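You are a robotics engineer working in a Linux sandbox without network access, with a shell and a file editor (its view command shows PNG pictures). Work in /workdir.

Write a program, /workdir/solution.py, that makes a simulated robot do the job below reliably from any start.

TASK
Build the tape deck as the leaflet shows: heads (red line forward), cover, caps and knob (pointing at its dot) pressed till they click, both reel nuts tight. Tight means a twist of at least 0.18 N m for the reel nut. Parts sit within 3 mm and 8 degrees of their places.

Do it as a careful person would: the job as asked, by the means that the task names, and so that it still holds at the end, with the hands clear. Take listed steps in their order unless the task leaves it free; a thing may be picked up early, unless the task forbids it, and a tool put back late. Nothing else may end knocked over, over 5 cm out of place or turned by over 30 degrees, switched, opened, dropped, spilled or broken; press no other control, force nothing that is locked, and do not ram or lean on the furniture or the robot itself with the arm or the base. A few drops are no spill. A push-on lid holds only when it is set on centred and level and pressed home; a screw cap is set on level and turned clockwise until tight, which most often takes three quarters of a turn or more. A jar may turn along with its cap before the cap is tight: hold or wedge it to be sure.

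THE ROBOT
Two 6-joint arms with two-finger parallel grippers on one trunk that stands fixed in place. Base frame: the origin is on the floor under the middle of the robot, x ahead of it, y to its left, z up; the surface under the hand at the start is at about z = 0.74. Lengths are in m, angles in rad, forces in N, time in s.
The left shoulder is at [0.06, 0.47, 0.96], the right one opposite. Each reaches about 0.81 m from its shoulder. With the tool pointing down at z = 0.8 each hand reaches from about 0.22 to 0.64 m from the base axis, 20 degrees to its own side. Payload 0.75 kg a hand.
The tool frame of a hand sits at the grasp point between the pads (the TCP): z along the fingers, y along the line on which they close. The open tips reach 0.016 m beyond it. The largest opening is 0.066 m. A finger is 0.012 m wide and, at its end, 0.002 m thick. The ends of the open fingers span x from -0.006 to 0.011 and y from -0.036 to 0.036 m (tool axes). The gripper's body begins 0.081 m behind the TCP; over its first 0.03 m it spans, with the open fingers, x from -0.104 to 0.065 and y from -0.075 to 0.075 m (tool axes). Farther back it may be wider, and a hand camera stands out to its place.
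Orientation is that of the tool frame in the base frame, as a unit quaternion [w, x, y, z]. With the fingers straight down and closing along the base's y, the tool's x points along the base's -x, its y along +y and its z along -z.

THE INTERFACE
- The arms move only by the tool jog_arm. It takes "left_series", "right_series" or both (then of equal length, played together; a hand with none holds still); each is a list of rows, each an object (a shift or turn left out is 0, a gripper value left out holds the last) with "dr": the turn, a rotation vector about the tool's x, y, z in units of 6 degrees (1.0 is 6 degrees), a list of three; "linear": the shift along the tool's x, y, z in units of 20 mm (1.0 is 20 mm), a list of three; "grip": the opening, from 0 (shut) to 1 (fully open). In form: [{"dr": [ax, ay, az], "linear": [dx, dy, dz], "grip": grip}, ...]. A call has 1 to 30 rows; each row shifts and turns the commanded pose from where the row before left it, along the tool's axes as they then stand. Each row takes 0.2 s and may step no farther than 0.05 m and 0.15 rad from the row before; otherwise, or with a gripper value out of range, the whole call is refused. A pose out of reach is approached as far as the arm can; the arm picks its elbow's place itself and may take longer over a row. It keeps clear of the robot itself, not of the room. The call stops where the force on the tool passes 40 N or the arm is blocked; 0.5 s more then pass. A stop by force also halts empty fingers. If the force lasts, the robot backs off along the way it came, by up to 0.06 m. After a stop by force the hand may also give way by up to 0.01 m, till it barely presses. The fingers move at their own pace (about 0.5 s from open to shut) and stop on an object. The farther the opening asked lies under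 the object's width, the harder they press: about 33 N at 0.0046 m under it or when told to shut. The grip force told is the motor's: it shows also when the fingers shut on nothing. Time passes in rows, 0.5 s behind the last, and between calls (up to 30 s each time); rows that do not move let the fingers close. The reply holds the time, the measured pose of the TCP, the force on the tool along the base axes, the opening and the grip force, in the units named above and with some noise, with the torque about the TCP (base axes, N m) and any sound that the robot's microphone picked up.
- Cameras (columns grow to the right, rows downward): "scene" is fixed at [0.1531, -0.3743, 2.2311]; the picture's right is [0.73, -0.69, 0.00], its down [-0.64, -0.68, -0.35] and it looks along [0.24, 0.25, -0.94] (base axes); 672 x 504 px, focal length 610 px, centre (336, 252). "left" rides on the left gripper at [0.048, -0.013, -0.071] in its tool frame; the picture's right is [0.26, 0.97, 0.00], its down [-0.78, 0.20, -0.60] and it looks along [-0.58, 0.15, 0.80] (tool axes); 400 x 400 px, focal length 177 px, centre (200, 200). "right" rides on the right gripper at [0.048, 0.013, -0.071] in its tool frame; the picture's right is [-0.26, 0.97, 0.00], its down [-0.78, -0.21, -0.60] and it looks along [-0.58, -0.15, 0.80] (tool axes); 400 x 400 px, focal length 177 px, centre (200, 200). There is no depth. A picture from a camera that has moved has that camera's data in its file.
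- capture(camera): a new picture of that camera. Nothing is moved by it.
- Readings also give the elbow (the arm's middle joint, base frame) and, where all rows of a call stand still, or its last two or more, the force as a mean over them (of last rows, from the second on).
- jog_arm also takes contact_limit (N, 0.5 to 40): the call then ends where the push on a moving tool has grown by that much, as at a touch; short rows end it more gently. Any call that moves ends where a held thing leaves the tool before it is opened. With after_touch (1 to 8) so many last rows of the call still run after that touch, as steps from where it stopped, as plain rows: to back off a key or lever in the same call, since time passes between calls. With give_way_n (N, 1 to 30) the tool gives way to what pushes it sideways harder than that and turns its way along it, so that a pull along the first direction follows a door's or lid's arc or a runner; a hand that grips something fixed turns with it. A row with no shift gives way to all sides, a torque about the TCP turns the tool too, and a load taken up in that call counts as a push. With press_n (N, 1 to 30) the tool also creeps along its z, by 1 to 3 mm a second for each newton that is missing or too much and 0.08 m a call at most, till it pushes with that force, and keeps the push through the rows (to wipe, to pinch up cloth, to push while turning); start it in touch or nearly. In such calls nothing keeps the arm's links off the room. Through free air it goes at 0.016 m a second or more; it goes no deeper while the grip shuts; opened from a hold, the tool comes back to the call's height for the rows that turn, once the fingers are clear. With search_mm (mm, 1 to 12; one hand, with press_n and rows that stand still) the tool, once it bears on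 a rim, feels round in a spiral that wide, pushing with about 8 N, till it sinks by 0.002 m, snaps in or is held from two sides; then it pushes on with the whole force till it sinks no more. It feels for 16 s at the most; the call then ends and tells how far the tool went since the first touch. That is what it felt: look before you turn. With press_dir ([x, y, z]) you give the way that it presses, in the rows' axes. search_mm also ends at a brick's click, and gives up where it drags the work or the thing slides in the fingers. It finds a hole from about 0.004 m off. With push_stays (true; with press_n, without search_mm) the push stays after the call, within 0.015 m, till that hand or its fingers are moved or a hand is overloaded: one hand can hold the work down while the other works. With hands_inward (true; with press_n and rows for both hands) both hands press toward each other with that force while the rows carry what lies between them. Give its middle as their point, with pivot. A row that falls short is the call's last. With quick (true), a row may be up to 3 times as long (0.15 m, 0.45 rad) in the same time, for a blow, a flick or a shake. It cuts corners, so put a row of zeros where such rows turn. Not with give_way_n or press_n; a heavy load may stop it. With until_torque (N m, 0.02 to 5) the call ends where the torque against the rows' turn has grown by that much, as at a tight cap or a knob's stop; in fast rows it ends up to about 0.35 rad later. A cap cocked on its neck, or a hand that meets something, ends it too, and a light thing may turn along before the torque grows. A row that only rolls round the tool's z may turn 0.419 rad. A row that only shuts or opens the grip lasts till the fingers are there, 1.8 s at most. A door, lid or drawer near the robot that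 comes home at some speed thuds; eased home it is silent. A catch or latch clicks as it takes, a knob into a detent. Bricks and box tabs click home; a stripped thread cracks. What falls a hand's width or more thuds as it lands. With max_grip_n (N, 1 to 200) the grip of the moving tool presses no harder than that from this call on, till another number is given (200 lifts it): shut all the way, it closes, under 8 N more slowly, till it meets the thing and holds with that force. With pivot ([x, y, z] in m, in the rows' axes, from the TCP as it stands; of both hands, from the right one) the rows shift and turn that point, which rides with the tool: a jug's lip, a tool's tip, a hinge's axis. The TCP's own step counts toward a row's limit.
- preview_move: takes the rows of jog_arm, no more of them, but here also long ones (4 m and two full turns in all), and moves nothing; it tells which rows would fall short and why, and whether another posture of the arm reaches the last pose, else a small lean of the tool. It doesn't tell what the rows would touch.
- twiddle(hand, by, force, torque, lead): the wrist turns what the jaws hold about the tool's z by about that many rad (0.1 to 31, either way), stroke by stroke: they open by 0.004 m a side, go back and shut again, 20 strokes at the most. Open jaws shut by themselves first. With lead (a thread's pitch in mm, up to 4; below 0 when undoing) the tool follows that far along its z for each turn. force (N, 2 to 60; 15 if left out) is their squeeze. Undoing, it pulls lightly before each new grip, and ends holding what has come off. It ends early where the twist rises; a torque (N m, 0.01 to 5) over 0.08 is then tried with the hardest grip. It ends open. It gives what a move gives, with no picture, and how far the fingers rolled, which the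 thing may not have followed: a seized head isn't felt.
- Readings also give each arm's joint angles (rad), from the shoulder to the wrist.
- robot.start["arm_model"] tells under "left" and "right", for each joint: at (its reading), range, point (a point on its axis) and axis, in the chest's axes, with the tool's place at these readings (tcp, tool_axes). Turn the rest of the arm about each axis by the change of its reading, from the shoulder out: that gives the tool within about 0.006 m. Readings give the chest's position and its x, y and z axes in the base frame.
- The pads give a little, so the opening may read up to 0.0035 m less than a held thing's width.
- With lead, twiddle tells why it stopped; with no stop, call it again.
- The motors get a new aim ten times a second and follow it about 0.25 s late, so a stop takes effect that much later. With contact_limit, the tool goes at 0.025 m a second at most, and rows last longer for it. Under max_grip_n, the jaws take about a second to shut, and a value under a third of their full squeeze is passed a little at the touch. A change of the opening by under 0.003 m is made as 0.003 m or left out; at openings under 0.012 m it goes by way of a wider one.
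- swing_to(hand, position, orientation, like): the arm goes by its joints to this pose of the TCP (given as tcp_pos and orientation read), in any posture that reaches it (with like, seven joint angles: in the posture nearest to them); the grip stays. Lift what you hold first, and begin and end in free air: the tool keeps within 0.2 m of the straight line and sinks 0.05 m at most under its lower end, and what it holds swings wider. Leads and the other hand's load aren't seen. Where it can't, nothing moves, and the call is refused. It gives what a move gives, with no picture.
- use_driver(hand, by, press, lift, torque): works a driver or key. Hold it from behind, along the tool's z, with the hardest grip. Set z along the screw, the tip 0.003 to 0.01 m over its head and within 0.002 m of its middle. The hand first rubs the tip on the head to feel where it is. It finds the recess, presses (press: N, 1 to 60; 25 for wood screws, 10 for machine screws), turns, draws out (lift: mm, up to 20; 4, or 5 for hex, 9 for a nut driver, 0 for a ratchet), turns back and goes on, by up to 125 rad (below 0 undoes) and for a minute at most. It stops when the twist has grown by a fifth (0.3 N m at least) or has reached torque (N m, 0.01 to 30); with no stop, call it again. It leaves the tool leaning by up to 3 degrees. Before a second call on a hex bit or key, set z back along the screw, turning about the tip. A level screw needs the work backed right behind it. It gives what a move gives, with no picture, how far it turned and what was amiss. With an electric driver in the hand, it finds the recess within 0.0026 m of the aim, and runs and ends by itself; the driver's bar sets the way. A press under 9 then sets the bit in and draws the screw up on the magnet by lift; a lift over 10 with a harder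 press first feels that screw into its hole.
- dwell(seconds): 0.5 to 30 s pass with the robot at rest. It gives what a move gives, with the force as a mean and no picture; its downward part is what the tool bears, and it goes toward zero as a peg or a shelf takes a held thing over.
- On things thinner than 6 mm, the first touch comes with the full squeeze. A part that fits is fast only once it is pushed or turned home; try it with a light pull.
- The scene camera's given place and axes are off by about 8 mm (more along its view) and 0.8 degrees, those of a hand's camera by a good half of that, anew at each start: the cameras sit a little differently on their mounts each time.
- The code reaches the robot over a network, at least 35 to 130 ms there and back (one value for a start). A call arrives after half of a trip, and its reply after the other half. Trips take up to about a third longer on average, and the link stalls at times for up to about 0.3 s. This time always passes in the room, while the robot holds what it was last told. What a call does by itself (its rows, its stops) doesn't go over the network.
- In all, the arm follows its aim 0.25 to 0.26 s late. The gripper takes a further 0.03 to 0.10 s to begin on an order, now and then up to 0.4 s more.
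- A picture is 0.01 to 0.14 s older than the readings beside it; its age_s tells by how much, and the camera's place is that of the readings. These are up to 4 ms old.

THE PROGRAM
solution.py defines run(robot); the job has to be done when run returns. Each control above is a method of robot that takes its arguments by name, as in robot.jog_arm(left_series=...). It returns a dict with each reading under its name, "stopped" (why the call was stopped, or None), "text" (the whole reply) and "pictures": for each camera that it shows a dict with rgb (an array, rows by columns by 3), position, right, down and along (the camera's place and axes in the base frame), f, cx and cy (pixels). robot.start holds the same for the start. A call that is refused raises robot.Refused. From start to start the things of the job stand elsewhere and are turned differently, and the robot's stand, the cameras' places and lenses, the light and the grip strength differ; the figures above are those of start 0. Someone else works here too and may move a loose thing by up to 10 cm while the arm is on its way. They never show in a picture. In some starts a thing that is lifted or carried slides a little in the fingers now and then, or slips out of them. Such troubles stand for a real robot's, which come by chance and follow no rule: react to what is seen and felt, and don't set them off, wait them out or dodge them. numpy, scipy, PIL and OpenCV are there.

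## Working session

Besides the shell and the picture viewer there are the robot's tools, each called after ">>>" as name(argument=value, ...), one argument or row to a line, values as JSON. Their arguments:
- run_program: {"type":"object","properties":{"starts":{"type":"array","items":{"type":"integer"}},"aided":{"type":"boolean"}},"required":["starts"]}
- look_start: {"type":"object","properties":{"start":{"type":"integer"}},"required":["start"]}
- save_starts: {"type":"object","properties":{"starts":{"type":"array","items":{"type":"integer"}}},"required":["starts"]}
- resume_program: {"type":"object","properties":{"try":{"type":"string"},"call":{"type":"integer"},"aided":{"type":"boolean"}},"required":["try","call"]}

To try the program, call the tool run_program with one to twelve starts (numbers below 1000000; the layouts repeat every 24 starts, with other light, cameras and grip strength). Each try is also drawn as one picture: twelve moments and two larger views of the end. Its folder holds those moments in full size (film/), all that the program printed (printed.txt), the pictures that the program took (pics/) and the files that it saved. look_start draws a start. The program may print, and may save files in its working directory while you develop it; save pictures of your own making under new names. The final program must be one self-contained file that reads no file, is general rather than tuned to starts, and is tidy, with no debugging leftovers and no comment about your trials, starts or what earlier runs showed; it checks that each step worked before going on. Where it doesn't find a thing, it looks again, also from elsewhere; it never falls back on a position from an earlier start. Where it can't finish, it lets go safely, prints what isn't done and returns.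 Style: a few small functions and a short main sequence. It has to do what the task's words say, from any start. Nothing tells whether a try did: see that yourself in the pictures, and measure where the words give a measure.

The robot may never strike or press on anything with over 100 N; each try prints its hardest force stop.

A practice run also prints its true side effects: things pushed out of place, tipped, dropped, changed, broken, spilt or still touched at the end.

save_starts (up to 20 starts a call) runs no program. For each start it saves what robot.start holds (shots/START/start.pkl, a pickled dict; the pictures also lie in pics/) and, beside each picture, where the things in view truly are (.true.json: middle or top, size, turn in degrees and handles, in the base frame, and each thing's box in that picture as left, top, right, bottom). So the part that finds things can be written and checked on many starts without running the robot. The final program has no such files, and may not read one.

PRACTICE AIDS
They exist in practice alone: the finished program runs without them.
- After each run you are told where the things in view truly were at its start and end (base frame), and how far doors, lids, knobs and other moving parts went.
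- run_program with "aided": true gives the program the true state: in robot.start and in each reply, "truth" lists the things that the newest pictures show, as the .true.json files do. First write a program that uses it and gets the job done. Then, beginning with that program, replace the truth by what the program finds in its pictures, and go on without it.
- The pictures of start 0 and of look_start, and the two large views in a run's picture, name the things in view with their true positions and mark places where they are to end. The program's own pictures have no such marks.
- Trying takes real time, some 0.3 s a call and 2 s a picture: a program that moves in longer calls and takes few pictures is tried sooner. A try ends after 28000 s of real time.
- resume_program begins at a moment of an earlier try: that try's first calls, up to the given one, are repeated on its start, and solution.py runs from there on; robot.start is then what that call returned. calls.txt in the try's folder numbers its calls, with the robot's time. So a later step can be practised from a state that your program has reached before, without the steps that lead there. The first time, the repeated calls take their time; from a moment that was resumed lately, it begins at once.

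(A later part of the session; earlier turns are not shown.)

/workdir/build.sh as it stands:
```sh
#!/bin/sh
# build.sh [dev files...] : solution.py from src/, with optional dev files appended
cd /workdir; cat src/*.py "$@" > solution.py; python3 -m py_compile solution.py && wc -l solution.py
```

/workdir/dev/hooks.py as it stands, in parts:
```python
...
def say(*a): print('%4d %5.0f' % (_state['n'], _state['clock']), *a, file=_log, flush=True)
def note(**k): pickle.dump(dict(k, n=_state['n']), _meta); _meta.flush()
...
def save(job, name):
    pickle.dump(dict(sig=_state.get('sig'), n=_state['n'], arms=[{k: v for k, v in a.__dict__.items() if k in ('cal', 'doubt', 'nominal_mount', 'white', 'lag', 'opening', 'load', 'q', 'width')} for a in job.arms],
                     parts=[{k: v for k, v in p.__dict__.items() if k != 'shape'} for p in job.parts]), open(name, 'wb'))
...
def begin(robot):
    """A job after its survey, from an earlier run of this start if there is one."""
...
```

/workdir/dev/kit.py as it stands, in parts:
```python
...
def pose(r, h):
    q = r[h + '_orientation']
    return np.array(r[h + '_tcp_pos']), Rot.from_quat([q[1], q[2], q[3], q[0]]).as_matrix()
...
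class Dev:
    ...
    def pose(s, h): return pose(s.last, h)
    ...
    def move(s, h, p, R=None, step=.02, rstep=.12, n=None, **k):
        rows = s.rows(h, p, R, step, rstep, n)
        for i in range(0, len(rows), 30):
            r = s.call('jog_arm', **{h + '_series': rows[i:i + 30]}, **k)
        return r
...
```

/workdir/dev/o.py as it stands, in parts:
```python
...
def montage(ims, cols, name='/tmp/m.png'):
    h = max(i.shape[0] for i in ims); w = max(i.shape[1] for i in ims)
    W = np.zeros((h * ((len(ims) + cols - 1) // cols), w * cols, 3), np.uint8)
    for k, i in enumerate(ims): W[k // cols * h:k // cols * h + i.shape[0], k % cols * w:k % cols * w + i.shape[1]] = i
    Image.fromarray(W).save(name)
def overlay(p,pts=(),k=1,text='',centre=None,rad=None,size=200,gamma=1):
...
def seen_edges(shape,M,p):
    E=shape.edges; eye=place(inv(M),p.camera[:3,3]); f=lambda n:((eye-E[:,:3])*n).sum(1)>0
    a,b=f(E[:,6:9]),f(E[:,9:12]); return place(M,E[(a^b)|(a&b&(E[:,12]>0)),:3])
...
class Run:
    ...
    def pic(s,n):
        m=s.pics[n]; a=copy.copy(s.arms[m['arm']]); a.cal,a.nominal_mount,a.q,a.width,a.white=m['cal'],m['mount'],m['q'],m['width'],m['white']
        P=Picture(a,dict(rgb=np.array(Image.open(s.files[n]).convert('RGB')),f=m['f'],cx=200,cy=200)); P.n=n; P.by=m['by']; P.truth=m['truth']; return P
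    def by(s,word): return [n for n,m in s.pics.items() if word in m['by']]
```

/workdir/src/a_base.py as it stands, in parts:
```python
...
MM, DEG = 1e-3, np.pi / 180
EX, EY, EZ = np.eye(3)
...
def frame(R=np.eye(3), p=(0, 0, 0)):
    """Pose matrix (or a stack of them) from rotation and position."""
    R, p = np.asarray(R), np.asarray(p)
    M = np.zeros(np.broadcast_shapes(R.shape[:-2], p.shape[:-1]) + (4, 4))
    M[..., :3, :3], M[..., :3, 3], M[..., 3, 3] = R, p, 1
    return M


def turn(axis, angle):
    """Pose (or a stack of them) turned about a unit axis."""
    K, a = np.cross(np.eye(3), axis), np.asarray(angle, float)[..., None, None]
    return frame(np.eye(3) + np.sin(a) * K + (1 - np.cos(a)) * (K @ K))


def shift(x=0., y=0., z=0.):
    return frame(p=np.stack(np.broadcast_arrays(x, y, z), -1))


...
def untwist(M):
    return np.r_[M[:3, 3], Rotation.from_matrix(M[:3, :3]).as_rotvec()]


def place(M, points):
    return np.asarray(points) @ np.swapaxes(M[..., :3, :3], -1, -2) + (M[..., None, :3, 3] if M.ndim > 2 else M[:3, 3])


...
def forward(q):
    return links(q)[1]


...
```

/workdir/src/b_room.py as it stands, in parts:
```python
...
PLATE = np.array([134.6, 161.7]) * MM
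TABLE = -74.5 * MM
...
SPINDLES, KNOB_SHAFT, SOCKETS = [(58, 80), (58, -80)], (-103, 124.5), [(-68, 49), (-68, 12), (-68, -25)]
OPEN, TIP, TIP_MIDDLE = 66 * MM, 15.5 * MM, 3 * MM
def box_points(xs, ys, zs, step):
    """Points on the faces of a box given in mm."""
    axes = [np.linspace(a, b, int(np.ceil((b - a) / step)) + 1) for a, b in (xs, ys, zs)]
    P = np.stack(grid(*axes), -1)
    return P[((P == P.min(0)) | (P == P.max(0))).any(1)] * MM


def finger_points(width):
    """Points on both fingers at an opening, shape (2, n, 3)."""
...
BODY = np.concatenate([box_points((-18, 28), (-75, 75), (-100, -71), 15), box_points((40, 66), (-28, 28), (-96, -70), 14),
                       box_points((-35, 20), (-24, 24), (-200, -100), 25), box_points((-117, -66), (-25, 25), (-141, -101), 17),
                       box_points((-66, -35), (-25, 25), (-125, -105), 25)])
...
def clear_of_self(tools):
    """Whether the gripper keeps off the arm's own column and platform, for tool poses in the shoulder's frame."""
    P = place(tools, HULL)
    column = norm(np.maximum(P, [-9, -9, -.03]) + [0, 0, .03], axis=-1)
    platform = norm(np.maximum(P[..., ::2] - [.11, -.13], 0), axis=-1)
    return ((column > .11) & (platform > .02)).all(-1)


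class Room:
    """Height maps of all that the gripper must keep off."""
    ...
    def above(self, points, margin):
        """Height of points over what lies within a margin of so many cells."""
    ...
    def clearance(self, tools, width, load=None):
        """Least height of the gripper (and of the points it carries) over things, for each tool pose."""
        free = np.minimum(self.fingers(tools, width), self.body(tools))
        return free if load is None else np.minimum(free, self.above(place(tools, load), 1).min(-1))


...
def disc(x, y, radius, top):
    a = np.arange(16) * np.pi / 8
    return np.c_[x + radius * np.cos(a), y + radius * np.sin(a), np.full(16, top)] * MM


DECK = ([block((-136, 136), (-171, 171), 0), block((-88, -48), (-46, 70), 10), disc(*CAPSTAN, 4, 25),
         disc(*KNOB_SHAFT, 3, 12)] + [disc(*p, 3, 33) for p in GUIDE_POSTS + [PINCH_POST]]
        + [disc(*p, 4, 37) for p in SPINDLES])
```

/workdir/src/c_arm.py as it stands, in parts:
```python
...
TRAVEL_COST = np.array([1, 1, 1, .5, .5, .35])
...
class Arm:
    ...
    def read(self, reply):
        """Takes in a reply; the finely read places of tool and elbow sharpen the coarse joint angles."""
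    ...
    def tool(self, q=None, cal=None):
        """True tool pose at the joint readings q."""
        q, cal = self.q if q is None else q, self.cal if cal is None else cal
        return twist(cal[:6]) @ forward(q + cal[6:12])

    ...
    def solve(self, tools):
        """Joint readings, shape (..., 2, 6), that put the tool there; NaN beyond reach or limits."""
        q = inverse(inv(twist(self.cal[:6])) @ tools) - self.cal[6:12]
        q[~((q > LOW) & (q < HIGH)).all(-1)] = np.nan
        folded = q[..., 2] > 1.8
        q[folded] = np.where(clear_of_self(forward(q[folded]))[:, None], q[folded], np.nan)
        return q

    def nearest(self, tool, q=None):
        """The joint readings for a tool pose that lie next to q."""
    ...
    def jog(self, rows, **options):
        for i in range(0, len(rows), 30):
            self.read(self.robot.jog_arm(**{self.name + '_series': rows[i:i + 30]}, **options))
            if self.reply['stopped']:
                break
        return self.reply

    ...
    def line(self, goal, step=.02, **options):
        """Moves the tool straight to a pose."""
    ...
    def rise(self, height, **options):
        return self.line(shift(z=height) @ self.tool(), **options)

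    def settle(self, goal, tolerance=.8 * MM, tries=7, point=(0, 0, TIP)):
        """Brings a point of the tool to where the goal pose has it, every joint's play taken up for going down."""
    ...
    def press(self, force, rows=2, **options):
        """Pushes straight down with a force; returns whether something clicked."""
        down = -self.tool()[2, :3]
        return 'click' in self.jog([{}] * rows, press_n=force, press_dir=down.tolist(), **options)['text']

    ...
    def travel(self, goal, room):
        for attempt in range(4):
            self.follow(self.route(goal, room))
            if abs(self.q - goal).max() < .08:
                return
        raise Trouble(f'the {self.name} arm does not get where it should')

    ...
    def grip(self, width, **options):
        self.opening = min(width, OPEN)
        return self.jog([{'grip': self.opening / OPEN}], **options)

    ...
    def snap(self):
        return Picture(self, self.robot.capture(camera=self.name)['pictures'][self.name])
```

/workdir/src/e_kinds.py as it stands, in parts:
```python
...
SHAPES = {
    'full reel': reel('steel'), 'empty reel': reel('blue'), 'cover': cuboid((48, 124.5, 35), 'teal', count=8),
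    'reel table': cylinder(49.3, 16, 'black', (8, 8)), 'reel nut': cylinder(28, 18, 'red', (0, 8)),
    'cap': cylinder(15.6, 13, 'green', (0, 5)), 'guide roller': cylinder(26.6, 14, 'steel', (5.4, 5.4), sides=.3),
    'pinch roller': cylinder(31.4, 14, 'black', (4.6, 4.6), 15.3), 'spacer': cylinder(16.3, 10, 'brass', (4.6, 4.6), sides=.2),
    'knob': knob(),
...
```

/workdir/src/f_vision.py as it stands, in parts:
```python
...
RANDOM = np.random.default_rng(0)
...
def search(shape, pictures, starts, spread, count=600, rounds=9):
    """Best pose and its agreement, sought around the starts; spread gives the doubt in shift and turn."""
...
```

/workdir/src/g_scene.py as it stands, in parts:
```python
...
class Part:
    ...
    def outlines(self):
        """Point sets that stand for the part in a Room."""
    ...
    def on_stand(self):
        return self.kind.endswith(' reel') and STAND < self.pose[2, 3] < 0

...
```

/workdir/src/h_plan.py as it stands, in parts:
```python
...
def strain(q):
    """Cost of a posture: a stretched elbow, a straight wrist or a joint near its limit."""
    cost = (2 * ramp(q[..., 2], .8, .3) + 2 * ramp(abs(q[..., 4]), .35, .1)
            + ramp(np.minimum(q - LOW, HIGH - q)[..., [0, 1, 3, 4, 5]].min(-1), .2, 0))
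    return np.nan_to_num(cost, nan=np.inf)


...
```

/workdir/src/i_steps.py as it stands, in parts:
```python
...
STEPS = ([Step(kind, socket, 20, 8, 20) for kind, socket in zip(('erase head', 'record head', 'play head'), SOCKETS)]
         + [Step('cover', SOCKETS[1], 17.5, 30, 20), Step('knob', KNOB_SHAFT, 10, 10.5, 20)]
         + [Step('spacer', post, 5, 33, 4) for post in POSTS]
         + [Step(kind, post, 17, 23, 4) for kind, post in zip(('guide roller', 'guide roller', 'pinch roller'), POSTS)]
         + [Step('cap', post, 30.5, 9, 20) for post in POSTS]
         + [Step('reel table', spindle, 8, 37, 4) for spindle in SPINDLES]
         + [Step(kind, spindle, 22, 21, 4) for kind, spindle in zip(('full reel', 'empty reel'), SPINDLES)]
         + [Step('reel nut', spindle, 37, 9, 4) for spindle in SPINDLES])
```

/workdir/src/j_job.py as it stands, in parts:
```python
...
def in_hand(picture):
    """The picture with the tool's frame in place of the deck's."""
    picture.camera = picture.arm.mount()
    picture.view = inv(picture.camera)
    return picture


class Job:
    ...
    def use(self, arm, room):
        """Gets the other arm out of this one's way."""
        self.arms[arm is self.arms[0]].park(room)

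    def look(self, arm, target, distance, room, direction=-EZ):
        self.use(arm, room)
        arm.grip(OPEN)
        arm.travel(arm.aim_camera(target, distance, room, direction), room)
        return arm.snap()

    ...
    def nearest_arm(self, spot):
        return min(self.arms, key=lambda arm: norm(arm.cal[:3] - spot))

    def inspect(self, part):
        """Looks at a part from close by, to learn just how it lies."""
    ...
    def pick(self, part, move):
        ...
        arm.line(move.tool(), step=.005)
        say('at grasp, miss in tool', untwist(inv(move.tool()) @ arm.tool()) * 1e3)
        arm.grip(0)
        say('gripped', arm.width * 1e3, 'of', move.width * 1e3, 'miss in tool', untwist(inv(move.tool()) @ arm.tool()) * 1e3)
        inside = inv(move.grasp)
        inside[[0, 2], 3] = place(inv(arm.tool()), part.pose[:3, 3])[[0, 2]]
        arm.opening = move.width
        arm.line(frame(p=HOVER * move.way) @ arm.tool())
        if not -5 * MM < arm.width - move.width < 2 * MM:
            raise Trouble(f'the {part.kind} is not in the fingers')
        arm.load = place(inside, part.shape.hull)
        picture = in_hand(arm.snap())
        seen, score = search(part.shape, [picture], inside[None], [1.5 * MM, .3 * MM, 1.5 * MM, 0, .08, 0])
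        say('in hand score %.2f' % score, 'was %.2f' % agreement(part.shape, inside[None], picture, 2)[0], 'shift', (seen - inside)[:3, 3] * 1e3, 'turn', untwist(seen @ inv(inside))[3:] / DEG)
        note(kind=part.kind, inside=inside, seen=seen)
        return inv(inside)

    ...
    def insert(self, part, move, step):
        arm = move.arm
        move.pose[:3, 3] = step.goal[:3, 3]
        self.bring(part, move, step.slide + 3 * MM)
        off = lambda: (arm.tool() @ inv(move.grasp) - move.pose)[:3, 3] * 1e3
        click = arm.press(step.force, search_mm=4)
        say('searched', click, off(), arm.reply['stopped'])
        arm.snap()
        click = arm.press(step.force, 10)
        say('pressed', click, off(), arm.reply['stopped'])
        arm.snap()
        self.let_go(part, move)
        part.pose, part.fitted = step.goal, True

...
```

View /tmp/m.png

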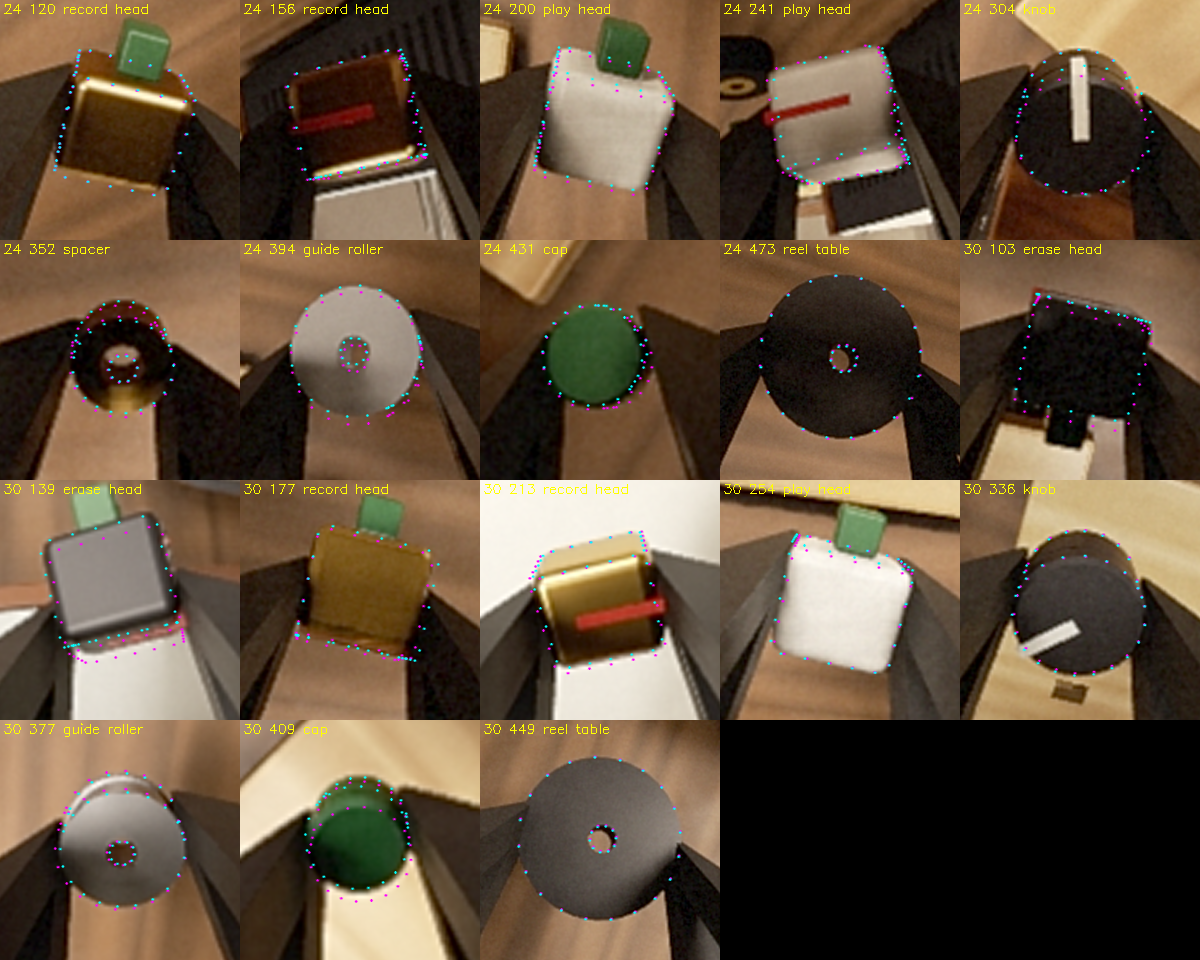

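```bash
cd /workdir && python3 - <<'E'
s=open('src/c_arm.py').read()
s=s.replace("""        folded = q[..., 2] > 1.8
        q[folded] = np.where(clear_of_self(forward(q[folded]))[:, None], q[folded], np.nan)
""","""        near = np.isfinite(q[..., 0]) & (tools[..., None, 0, 3] < self.cal[0] + .36)
        q[near] = np.where(clear_of_self(forward(q[near]))[:, None], q[near], np.nan)
""")
s=s.replace("""        return 'click' in self.jog([{}] * rows, press_n=force, press_dir=down.tolist(), **options)['text']""",
"""        return 'snap' in self.jog([{}] * rows, press_n=force, press_dir=down.tolist(), **options)['text']""")
open('src/c_arm.py','w').write(s)
s=open('src/j_job.py').read()
s=s.replace("if not -5 * MM < arm.width - move.width < 2 * MM:","if not .75 < arm.width / move.width < 1.15:")
open('src/j_job.py','w').write(s)
E
cat > dev/exp5.py <<'E'
def probe(job):
    arm = job.arms[1]; room = job.room(); job.use(arm, room); arm.grip(0)
    P = np.r_[BODY, finger_points(0).reshape(-1, 3)]
    things = Room(DECK + [o for p in job.parts for o in p.outlines()] + [disc(*p.pose[:2, 3] / MM, 64, -26) for p in job.parts if p.on_stand()])
    for name, R in [('pitch%d' % a, turn(EY, a * DEG)) for a in (0, -45, -55, -70, 55, 65, 80)] + [('roll%d' % a, turn(EX, a * DEG)) for a in (55, 75)] + [('both', turn(EX, 45 * DEG) @ turn(EY, 25 * DEG)), ('both-', turn(EX, 50 * DEG) @ turn(EY, -25 * DEG))]:
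        R = turn(EY, np.pi) @ R; low = place(R, P)[:, 2].min()
        n = 3000; T = shift(RANDOM.uniform(-.2, .3, n), RANDOM.uniform(-.72, -.2, n), TABLE - low) @ turn(EZ, RANDOM.uniform(-np.pi, np.pi, n)) @ R
        q = arm.solve(T); cost = strain(q) + strain(arm.solve(shift(z=.06) @ T)) + .2 * abs(q - arm.q) @ TRAVEL_COST
        X = place(T, P[::2]); free = things.above(X, 5); free = np.where(X[..., 2] - free > TABLE + .001, free, 1).min(1)
        cost[(free < .015) | (X[..., 1].min(1) < -.69)] = np.inf
        if np.isinf(np.nan_to_num(cost, nan=np.inf).min()): say(name, 'no spot'); continue
        i = np.unravel_index(np.nanargmin(cost), cost.shape); T = T[i[0]]
        try:
            arm.travel(arm.nearest(shift(z=.06) @ T, q[i]), room); arm.line(shift(z=.015) @ T); arm.press(3, 20)
            M = arm.tool(); say(name, 'up in tool', M[2, :3] * 1e3, 'support %.1f' % ((M[2, 3] - TABLE) * 1e3), 'model %.1f' % (-place(frame(M[:3, :3]), P)[:, 2].min() * 1e3), 'F', arm.reply['right_force'], 'T', arm.reply['right_ft_torque'])
            arm.rise(.06)
        except Trouble as e: say(name, e)
    for spin in (0, 90, 180, 45, 135):
        for depth in (15, 40, 68):
            R = turn(EZ, spin * DEG) @ turn(EY, np.pi); T = shift(-.185, -.04, -depth * MM + TIP) @ R
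            try:
                q = arm.solve(shift(z=.09) @ T); q = q[np.argmin(strain(q))]
                if np.isnan(q).any(): say('wall', spin, 'unreachable'); break
                if depth == 15: arm.travel(q, room)
                arm.line(T); arm.jog([{}] * 22, press_n=3, press_dir=arm.tool()[0, :3].tolist())
                M = arm.tool(); F = place(M, finger_points(0).reshape(-1, 3))
                say('wall spin', spin, 'dir in tool', M[0, :3], 'TCP z %.1f' % (M[2, 3] * 1e3), 'support %.1f' % ((-PLATE[0] - M[0, 3]) * 1e3), 'model %.1f' % ((F[F[:, 2] < .003, 0].max() - M[0, 3]) * 1e3), 'tilt', M[:2, 2], 'F', arm.reply['right_force'])
                arm.line(shift(x=-.015) @ M)
            except Trouble as e: say(spin, e)
        arm.rise(.09)

def reel_test(job, kind, spindle, alpha, d):
    part = [p for p in job.parts if p.kind == kind][0]; job.inspect(part); say('reel', part.pose[:3, 3] * 1e3, part.pose[2, :3], part.score)
    arm = job.nearest_arm(part.pose[:3, 3]); a = alpha * DEG; w = d * np.sin(a) + 12 * np.cos(a)
    mid = np.array([-63.5 + d - w / 2 * np.sin(a), 0, 6 - w / 2 * np.cos(a)]) * MM
    G = frame(p=mid) @ turn(EY, np.pi / 2 + a) @ turn(EZ, np.array([np.pi / 2, -np.pi / 2])) @ shift(-TIP_MIDDLE, 0, -TIP)
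    room = Room(DECK + [o for p in job.parts for o in p.outlines()]); c = part.pose[:3, 3]
    def options(c, back):
        T = frame(p=c) @ turn(EZ, np.arange(72) * 5 * DEG)[:, None] @ G; q = arm.solve(T)
        cost = strain(q) + strain(arm.solve(T @ shift(z=-.04))) + np.where(np.minimum(room.clearance(T, .03), room.clearance(T @ shift(z=-.04), .03)) > back, 0, np.inf)[..., None] + .1 * abs(np.nan_to_num(q[..., 3]))
        return T, q, cost
    T, q, cost = options(c, -.004); goal = np.r_[spindle, 22] * MM; T2, q2, cost2 = options(goal, -.004)
    cost = cost + cost2.min((0, 2))[None, :, None]; i = np.unravel_index(cost.argmin(), cost.shape); T = T[i[:2]]; say('cost', cost[i], 'q', q[i], 'tool z', T[:3, 2], 'clear', room.clearance(T, .03))
    job.use(arm, job.room()); arm.grip(.032); arm.travel(arm.nearest(T @ shift(z=-.05), q[i]), job.room()); arm.snap()
    arm.line(T @ shift(z=-.022)); arm.settle(T @ shift(z=-.022)); arm.line(T, step=.005); say('miss', untwist(inv(T) @ arm.tool()) * 1e3); arm.snap()
    arm.grip(0); say('gripped', arm.width, 'of', w, untwist(inv(T) @ arm.tool()) * 1e3); arm.snap()
    inside = inv(G[i[1]]); arm.opening = .014
    for h in (.01, .02, .06):
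        arm.rise(h); pic = in_hand(arm.snap())
        seen, score = search(part.shape, [pic], np.array([inside @ shift(x=-.06) @ turn(EY, b * DEG) @ shift(x=.06) for b in range(-5, 40, 5)]), [.003, .003, .003, .05, .05, .05], 1500)
        say('width', arm.width, 'score', score, 'centre in grasp frame', place(G[i[1]], seen[:3, 3]) * 1e3, 'axis', (G[i[1]] @ seen)[:3, 2]); note(kind=kind, inside=inside, seen=seen)
    job.parts.remove(part); room = job.room(); arm.load = place(seen, part.shape.hull)
    T = frame(p=goal) @ turn(EZ, np.arange(72) * 5 * DEG) @ inv(seen); q = arm.solve(T); free = room.clearance(shift(z=.008) @ T, .02)
    cost = strain(q) + strain(arm.solve(shift(z=.06) @ T)) + np.where(free > 0, -np.minimum(free, .02) * 30, np.inf)[:, None]; i = np.unravel_index(cost.argmin(), cost.shape); T = T[i[0]]; say('cost', cost[i], 'q', q[i], 'tool z', T[:3, 2], 'free', free[i[0]])
    arm.travel(arm.nearest(shift(z=.06) @ T, q[i]), room); pic = in_hand(arm.snap()); seen2, score = search(part.shape, [pic], seen[None], [.003, .003, .003, .05, .05, .05], 1000); say('again', score, (seen2 - seen)[:3, 3] * 1e3, seen2[:3, 2] - seen[:3, 2])
    arm.line(shift(z=.025) @ T); arm.settle(shift(z=.025) @ T, point=seen[:3, 3]); arm.snap(); off = lambda: ((arm.tool() @ seen)[:3, 3] - goal) * 1e3
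    say('brought', off()); arm.press(2, search_mm=4); say('searched', off(), arm.reply['stopped']); arm.snap()
    arm.grip(.03); arm.load = None; arm.line(arm.tool() @ shift(z=-.04)); arm.snap(); part.pose = frame(p=goal); part.fitted = True; job.parts.append(part)
    job.look(arm, goal, .2, job.room(), np.array([.6, 0, -1]))

def attempt(job, f, *a):
    say('====', f.__name__, *[getattr(x, 'kind', x) for x in a if x is not job])
    try: f(*a)
    except Exception as e:
        say('TROUBLE', repr(e), '' if isinstance(e, Trouble) else traceback.format_exc())
        for arm in job.arms:
            if arm.opening < OPEN: arm.grip(OPEN); arm.load = None

def run(robot):
    job = begin(robot)
    if job.arms[1].cal[0] < -.44:
        attempt(job, probe, job); attempt(job, job.do, STEPS[3])
    else:
        attempt(job, job.do, STEPS[14]); attempt(job, reel_test, job, 'full reel', SPINDLES[0], 27, 14)
        attempt(job, job.do, STEPS[15]); attempt(job, reel_test, job, 'empty reel', SPINDLES[1], 30, 10)
        attempt(job, job.do, STEPS[19])
    save(job, 'end.pkl')
E
./build.sh dev/hooks.py dev/exp5.py
```

```text
1413 solution.py
```

>>> run_program(
  starts=[24,30],
)

```text
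start 24: the program ran to its end; ended at 326 s after 140 calls; force stops 0; side effects: none; picture: runs/018_start24/film.png
truly, at the start (base frame, m): reel table middle [0.741, 0.374, 0.748], turned -113.0 degrees; full reel middle [0.616, 0.223, 0.782], turned -111.0 degrees; reel table middle [0.706, -0.46, 0.748], turned 24.0 degrees; empty reel middle [0.657, -0.338, 0.782], turned -74.0 degrees; roller spacer middle [0.42, 0.411, 0.745], turned 127.0 degrees; guide roller middle [0.515, -0.505, 0.747], turned 16.0 degrees; roller spacer middle [0.323, 0.211, 0.745], turned 29.0 degrees; guide roller middle [0.621, -0.542, 0.747], turned 34.0 degrees; roller spacer middle [0.354, -0.005, 0.745], turned -122.0 degrees; pinch roller middle [0.335, -0.172, 0.747], turned 154.0 degrees; reel nut middle [0.34, -0.444, 0.749], turned 143.0 degrees; reel nut middle [0.455, -0.489, 0.749], turned -178.0 degrees; roller cap middle [0.362, -0.257, 0.746], turned -94.0 degrees; roller cap middle [0.431, -0.342, 0.758], turned 74.0 degrees; roller cap middle [0.336, -0.38, 0.746], turned -114.0 degrees; erase head middle [0.523, 0.152, 0.75], turned -35.0 degrees
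truly, at the end (base frame, m): reel table middle [0.741, 0.374, 0.748], turned -113.0 degrees; full reel middle [0.616, 0.223, 0.782], turned -111.0 degrees; reel table middle [0.706, -0.46, 0.748], turned 24.0 degrees; empty reel middle [0.657, -0.338, 0.782], turned -74.0 degrees; roller spacer middle [0.42, 0.411, 0.745], turned 127.0 degrees; guide roller middle [0.515, -0.505, 0.747], turned 16.0 degrees; guide roller middle [0.621, -0.542, 0.747], turned 34.0 degrees; roller spacer middle [0.354, -0.005, 0.745], turned -122.0 degrees; pinch roller middle [0.335, -0.172, 0.747], turned 154.0 degrees; reel nut middle [0.34, -0.444, 0.749], turned 143.0 degrees; reel nut middle [0.455, -0.489, 0.749], turned -178.0 degrees; roller cap middle [0.362, -0.257, 0.746], turned -94.0 degrees; roller cap middle [0.431, -0.342, 0.758], turned 74.0 degrees; roller cap middle [0.336, -0.38, 0.746], turned -114.0 degrees; erase head middle [0.523, 0.152, 0.75], turned -35.0 degrees; record head middle [0.572, 0.383, 0.75], turned 132.0 degrees

start 30: the program ran to its end; ended at 292 s after 177 calls; force stops 0; side effects: none; picture: runs/018_start30/film.png
truly, at the start (base frame, m): reel table middle [0.586, 0.264, 0.748], turned -108.0 degrees; full reel middle [0.525, 0.122, 0.782], turned -98.0 degrees; reel table middle [0.61, -0.538, 0.748], turned 72.0 degrees; empty reel middle [0.601, -0.42, 0.782], turned -91.0 degrees; roller spacer middle [0.612, 0.155, 0.745], turned -79.0 degrees; guide roller middle [0.291, -0.633, 0.747], turned -21.0 degrees; roller spacer middle [0.239, -0.011, 0.745], turned -28.0 degrees; guide roller middle [0.436, -0.648, 0.747], turned 40.0 degrees; roller spacer middle [0.251, 0.128, 0.745], turned 159.0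 degrees; pinch roller middle [0.493, -0.521, 0.747], turned -166.0 degrees; reel nut middle [0.366, -0.527, 0.761], turned -9.0 degrees; reel nut middle [0.432, -0.569, 0.749], turned 49.0 degrees; roller cap middle [0.349, -0.372, 0.758], turned 173.0 degrees; roller cap middle [0.257, -0.43, 0.746], turned -161.0 degrees; roller cap middle [0.253, -0.37, 0.746], turned -6.0 degrees; erase head middle [0.446, 0.075, 0.75], turned 180.0 degrees
truly, at the end (base frame, m): reel table middle [0.483, -0.07, 0.823], turned -93.0 degrees; full reel middle [0.523, 0.123, 0.782], turned -86.0 degrees; reel table middle [0.483, -0.23, 0.823], turned 4.0 degrees; empty reel middle [0.483, -0.23, 0.837], turned -20.0 degrees; roller spacer middle [0.612, 0.155, 0.745], turned -79.0 degrees; guide roller middle [0.291, -0.633, 0.747], turned -21.0 degrees; roller spacer middle [0.239, -0.011, 0.745], turned -28.0 degrees; guide roller middle [0.436, -0.648, 0.747], turned 40.0 degrees; roller spacer middle [0.251, 0.128, 0.745], turned 159.0 degrees; pinch roller middle [0.493, -0.521, 0.747], turned -166.0 degrees; reel nut middle [0.483, -0.23, 0.859], turned 115.0 degrees; reel nut middle [0.432, -0.569, 0.749], turned 49.0 degrees; roller cap middle [0.257, -0.43, 0.746], turned -161.0 degrees; roller cap middle [0.253, -0.37, 0.746], turned -6.0 degrees; erase head middle [0.446, 0.075, 0.75], turned 180.0 degrees; record head middle [0.511, 0.264, 0.75], turned -4.0 degrees
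```

```bash
cd /workdir && cut -c1-190 runs/018_start24/dev.txt; echo; grep -v "^.\{11\}\(at grasp\|hover\|move\|next\|inspected\)" runs/018_start30/dev.txt | cut -c1-170
```

```text
   0     0 loaded /workdir/runs/017_start24/stock.pkl
   2     6 ==== probe
   6    17 pitch0 up in tool [    0.24     2.98 -1000.  ] support 14.6 model 15.5 F [0.9, 0.0, 1.4] T [0.0, -0.06, -0.02]
  10    27 pitch-45 up in tool [-706.97   -1.16 -707.25] support 16.7 model 16.6 F [-3.6, 1.3, 3.6] T [0.03, 0.0, 0.03]
  14    36 pitch-55 up in tool [-822.9    -6.85 -568.15] support 15.3 model 15.4 F [-4.0, 1.7, 4.9] T [0.0, 0.05, -0.03]
  18    45 pitch-70 up in tool [-942.46   -4.47 -334.28] support 31.9 model 38.9 F [-2.4, 1.4, 4.2] T [0.61, -0.07, 0.36]
  22    58 pitch55 up in tool [ 820.59    6.89 -571.48] support 29.1 model 38.5 F [-3.1, 1.4, 3.8] T [0.4, -0.15, 0.22]
  26    67 pitch65 up in tool [ 908.      2.2  -418.96] support 53.5 model 64.0 F [-3.1, 0.7, 4.8] T [0.46, -0.07, 0.25]
  30    76 pitch80 up in tool [ 985.04   10.3  -171.99] support 90.9 model 98.1 F [-0.9, 1.3, 1.9] T [0.52, 0.06, 0.16]
  34    86 roll55 up in tool [  -2.37 -818.08 -575.09] support 17.9 model 20.6 F [-1.6, 0.2, 1.1] T [0.2, 0.05, 0.08]
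  38    96 roll75 up in tool [   1.95 -966.26 -257.55] support 52.0 model 54.2 F [0.6, 1.3, 1.7] T [0.34, 0.0, 0.09]
  42   105 both up in tool [ 309.62 -705.94 -637.01] support 10.8 model 13.3 F [-1.2, 1.0, 5.0] T [-0.01, -0.05, -0.03]
  46   114 both- up in tool [-270.72 -766.67 -582.17] support 16.9 model 23.7 F [-4.5, 0.3, 9.4] T [0.93, 0.04, 0.37]
  50   126 wall spin 0 dir in tool [-1.   -0.01 -0.01] TCP z -1.6 support 8.7 model 8.6 tilt [-0.01 -0.02] F [-4.8, -3.4, 5.2]
  53   134 wall spin 0 dir in tool [-1.   -0.01  0.  ] TCP z -16.2 support 14.2 model 13.8 tilt [0.   0.01] F [-5.7, -2.8, 3.3]
  56   141 wall spin 0 dir in tool [-1.   -0.   -0.01] TCP z -52.4 support 27.3 model 24.6 tilt [-0.01 -0.01] F [-4.5, -2.0, 1.7]
  61   153 wall spin 90 dir in tool [ 0.02 -1.   -0.01] TCP z 0.5 support 7.6 model 7.8 tilt [-0.01 -0.01] F [-4.9, -4.7, 6.2]
  64   161 wall spin 90 dir in tool [ 0. -1.  0.] TCP z -15.1 support 14.5 model 17.1 tilt [0. 0.] F [-5.6, -3.0, 4.8]
  67   168 wall spin 90 dir in tool [ 0.   -1.   -0.01] TCP z -53.0 support 25.9 model 31.0 tilt [-0.01 -0.01] F [-5.3, -3.0, 8.3]
  72   181 wall spin 180 dir in tool [ 1.    0.02 -0.02] TCP z 1.4 support 11.6 model 12.5 tilt [-0.02 -0.01] F [-6.0, -4.0, 7.1]
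  75   188 wall spin 180 dir in tool [ 1.    0.01 -0.  ] TCP z -17.1 support 15.6 model 19.9 tilt [-0. -0.] F [-4.9, -3.1, 3.9]
  78   195 wall spin 180 dir in tool [ 1.   -0.   -0.01] TCP z -52.6 support 28.6 model 30.8 tilt [-0.01 -0.01] F [-4.1, -1.5, 1.8]
  83   209 wall spin 45 dir in tool [-0.7  -0.71 -0.01] TCP z 2.2 support 9.4 model 9.9 tilt [-0.01 -0.01] F [-5.1, -4.5, 5.7]
  86   216 wall spin 45 dir in tool [-0.7  -0.71  0.  ] TCP z -16.1 support 20.2 model 21.8 tilt [ 0. -0.] F [-5.3, -3.6, 5.4]
  89   224 wall spin 45 dir in tool [-0.7  -0.71 -0.01] TCP z -54.7 support 37.0 model 39.2 tilt [-0.01 -0.01] F [-4.4, -1.4, 1.8]
  94   236 wall spin 135 dir in tool [ 0.71 -0.7  -0.  ] TCP z 2.4 support 12.5 model 14.2 tilt [-0. -0.] F [-4.2, -3.9, 5.3]
  97   244 wall spin 135 dir in tool [ 0.71 -0.7   0.  ] TCP z -16.7 support 20.9 model 26.0 tilt [0. 0.] F [-4.4, -3.6, 4.8]
 100   251 wall spin 135 dir in tool [ 0.71 -0.7  -0.01] TCP z -53.3 support 37.5 model 43.5 tilt [-0.01 -0.01] F [-4.2, -1.2, 2.5]
 102   254 ==== do cover
 109   267 inspected cover [ 68.58 529.23 -57.  ] up [0. 0. 1.] score 1.36
 109   267 move left tool z [ 0.49 -0.09 -0.87] x [ 0.85 -0.15  0.5 ] cost 1.5
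 113   278 hover cover score 1.71 moved [0. 0. 0.] [-1.2   0.41  0.  ]
 118   285 at grasp, miss in tool [ -2.17   1.91   0.5   -6.06  -6.82 -12.19]
 119   287 gripped 40.099999999999994 of 48.000000000000014 miss in tool [-0.64  1.66  0.6  -5.31 -2.52 -6.15]
 121   288 in hand score 0.97 was 0.59 shift [ 0.3  -1.72 -1.74] turn [ 0.  -0.5 -0. ]
 121   288 next True [-68.   12.   17.5] up [0. 0. 1.] tool z [-0.   -0.5  -0.87] cost 0.3
 130   304 brought False [ 0.32  1.14 35.  ]
 132   317 searched False [-4.51 -4.8   3.42] stopped in row 2 (left hand): it sank and bears again, or is held from two sides; the commanded pose is now the measured one
 134   319 pressed False [  0.07 -11.51   3.63] None

   0     0 loaded /workdir/runs/017_start30/stock.pkl
   2     7 ==== do reel table
  16    24 gripped 45.0 of 49.3 miss in tool [ 0.09 -1.74 -0.55  4.86  2.87 -2.09]
  18    26 in hand score 0.91 was 0.85 shift [ 0.21 -0.06  0.41] turn [0.   3.68 0.  ]
  25    38 brought True [ 0.66  0.29 40.11]
  27    45 searched False [ 0.47 -0.41  1.12] stopped in row 2 (left hand): it sank and bears again, or is held from two sides; the commanded pose is now the measured one
  29    48 pressed False [ 0.53 -0.62  0.81] None
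  35    55 ==== reel_test full reel (58, 80) 27 14
  41    65 reel [101.02 271.   -32.5 ] [0. 0. 1.] 1.0335114
  41    65 cost 0.016534375835795867 q [-0.66  0.66  2.12 -0.05 -0.74 -1.52] tool z [ 0.73 -0.51 -0.45] clear -0.0031502263238465215
  50    80 miss [-0.63  1.15 -0.9  -5.74 -1.78 -6.2 ]
  52    81 gripped 0.0133 of 17.04794528661407 [-0.86  1.3  -0.45 -6.66  1.1  -1.1 ]
  55    82 width 0.013 score 0.5079964 centre in grasp frame [ 0.05 -2.18 -2.51] axis [ 0.06 -0.02  1.  ]
  57    83 width 0.0119 score 0.4622184 centre in grasp frame [ -1.73  -2.42 -21.44] axis [ 0.36 -0.02  0.93]
  59    85 width 0.0115 score 0.30567604 centre in grasp frame [-10.95  -3.34 -29.22] axis [0.58 0.06 0.81]
  59    85 cost inf q [nan nan nan nan nan nan] tool z [0.99 0.04 0.15] free -0.07927556339196146
  59    85 TROUBLE Trouble('a pose is out of reach') 
  60    86 ==== do reel table
  83   129 gripped 49.0 of 49.3 miss in tool [-0.15 -1.25 -3.6   3.88 -7.22  1.73]
  85   130 in hand score 1.01 was 0.81 shift [-0.33  0.12  2.58] turn [0.   0.05 0.  ]
  92   142 brought True [-0.47  0.09 40.31]
  94   162 searched False [0.68 0.36 2.22] None
  96   165 pressed False [0.51 0.21 2.36] None
 102   170 ==== reel_test empty reel (58, -80) 30 10
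 108   178 reel [ 176.21 -269.7   -32.5 ] [0. 0. 1.] 0.9894303
 108   178 cost 0.06798302652648133 q [ 0.12  0.57  2.3   0.02 -0.81 -1.61] tool z [ 0.86  0.08 -0.5 ] clear -0.00056569860407207
 117   193 miss [-0.18  0.74 -0.98  1.34  1.18  5.93]
 119   194 gripped 0.0022 of 15.392304845413264 [ 0.09  1.49 -0.21 -5.93 -1.73  1.92]
 122   195 width 0.0011 score 0.5740306 centre in grasp frame [  0.16   0.77 -10.01] axis [ 0.08 -0.02  1.  ]
 124   196 width 0.0007 score 0.55163836 centre in grasp frame [ -2.49   1.01 -25.11] axis [ 0.33 -0.01  0.95]
 126   198 width 0.0007 score 0.5744703 centre in grasp frame [ -6.09  -1.1  -37.53] axis [ 0.52 -0.01  0.86]
 126   198 cost 0.11521229434557825 q [-0.07  0.79  2.09  1.77  1.5   1.79] tool z [0.29 0.96 0.02] free 0.007126891488639552
 130   211 again 0.47993276 [-0.26 -0.4   4.17] [0.01 0.   0.  ]
 134   215 brought [ 0.16 -0.33 24.99]
 135   226 searched [ 3.09  0.81 -2.77] stopped in row 2 (right hand): it sank and bears again, or is held from two sides; the commanded pose is now the measured one
 142   235 ==== do reel nut
 157   257 gripped 26.3 of 28.0 miss in tool [-1.04  0.21 -0.35  2.37 -3.22 -3.41]
 159   258 in hand score 0.80 was 0.42 shift [-2.2  -0.24  2.62] turn [  0.   -11.81   0.  ]
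 167   273 brought True [ 0.37  0.11 13.13]
 169   284 searched False [0.17 0.09 5.88] stopped in row 2 (right hand): it sank and bears again, or is held from two sides; the commanded pose is now the measured one
 171   287 pressed False [0.21 0.09 5.8 ] None
```

```bash
cd /workdir && cat > /tmp/a.py <<'E'
exec(open('/workdir/dev/o.py').read())
R=Run(18,30); ims=[cv2.resize(overlay(R.pic(n),text=n,gamma=.75),(300,300),interpolation=cv2.INTER_AREA) for n in R.by('reel_test<')]
R=Run(18,24); ims+=[cv2.resize(overlay(R.pic(n),text=n,gamma=.75),(300,300),interpolation=cv2.INTER_AREA) for n in list(R.pics)[-6:]]
print(len(ims)); montage(ims,6)
E
python3 /tmp/a.py
```

```text
22
```

View /tmp/m.png

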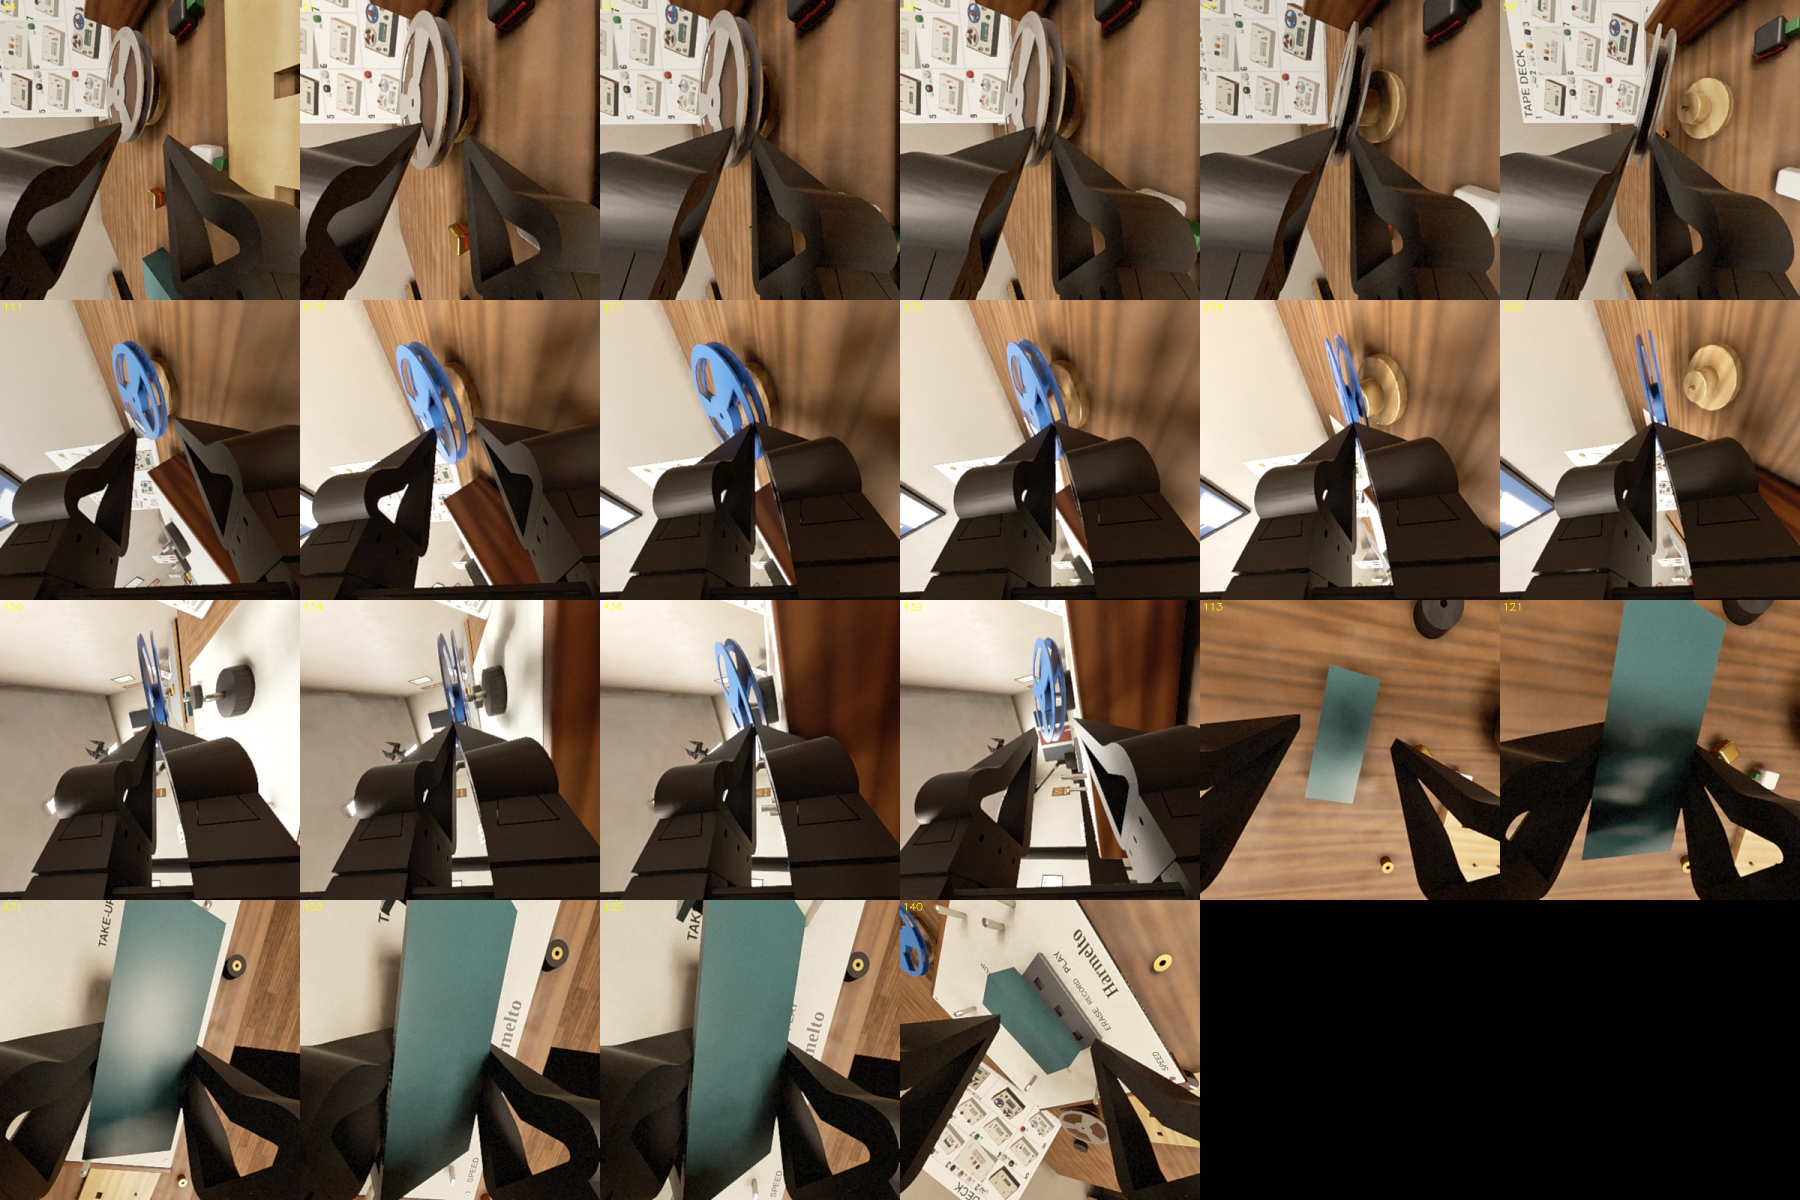

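```bash
cd /workdir && cat > /tmp/a.py <<'E'
exec(open('/workdir/dev/o.py').read())
R=Run(18,24); sh=SHAPES['cover']; m=[m for m in R.meta if 'inside' in m][0]; ims=[]
blk=box_points((-87,-48),(-46,70),(9.9,10),4); blk=blk[(abs(blk[:,0]+.0675)>.019)|(abs(blk[:,1]-.012)>.057)]
for n in (121,131,133):
    p=R.pic(n); M=p.arm.tool(p.q)@m['inside']; ims.append(overlay(p,[seen_edges(sh,M,p),blk],k=1.25,text=n,gamma=.7))
p=R.pic(140); ims.append(overlay(p,[],centre=[-.04,.012,.01],rad=.085,size=500,gamma=.7))
ns=R.by('look<')
for n in ns[:2]:
    p=R.pic(n); ims.append(overlay(p,[],centre=[.068,.529,-.057],rad=.08,size=500,gamma=.7))
montage(ims,3)
E
python3 /tmp/a.py; sed -n '/^13[0-9]/p' runs/018_start24/jog.txt | sed 's/ q \[[^]]*\]//; s/left joints allow[^/]*//' | cut -c1-330
```

```text
130 304.1 l settle 5   tip [-67.68   9.93  45.55] w 40.1 F [-3.4, 2.8, 0.4] T [-0.04, -0.01, -0.02] G 32.6 | 
132 316.6 l press 2 {'press_n': 20, 'search_mm': 4} stopped in row 2 (left hand): it sank and bears again, or is held from two sides; the commanded pose is now the measured one tip [-72.35   4.15  13.91] w 33.0 F [1.5, -1.4, 2.4] T [0.23, 0.07, 0.05] G 29.1 | / the left tool went since the first touch: [-0.0081, -0.0018, -0.0064
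134 319.3 l press 10 {'press_n': 20}  tip [-67.59  -2.81  14.24] w 33.0 F [-5.5, 4.4, 18.2] T [1.12, 0.18, 0.24] G 28.9 | 
136 321.3 l grip 1   tip [-68.22  -2.81  14.74] w 58.1 F [1.8, -1.5, -0.2] T [0.08, 0.03, -0.03] G 0.0 | 
137 322.7 l follow 4   tip [-72.79   4.55  33.73] w 58.1 F [-0.1, 0.2, -0.7] T [-0.04, -0.04, -0.02] G 0.0 | 
138 323.7 l grip 1   tip [-72.74   4.65  34.38] w 66.0 F [0.3, 0.1, -1.4] T [-0.02, -0.02, -0.04] G 0.1 | 
139 326.2 l follow 10   tip [-86.32  19.32  81.19] w 66.0 F [-0.3, -0.1, -0.1] T [-0.05, 0.0, -0.01] G 0.1 | 
```

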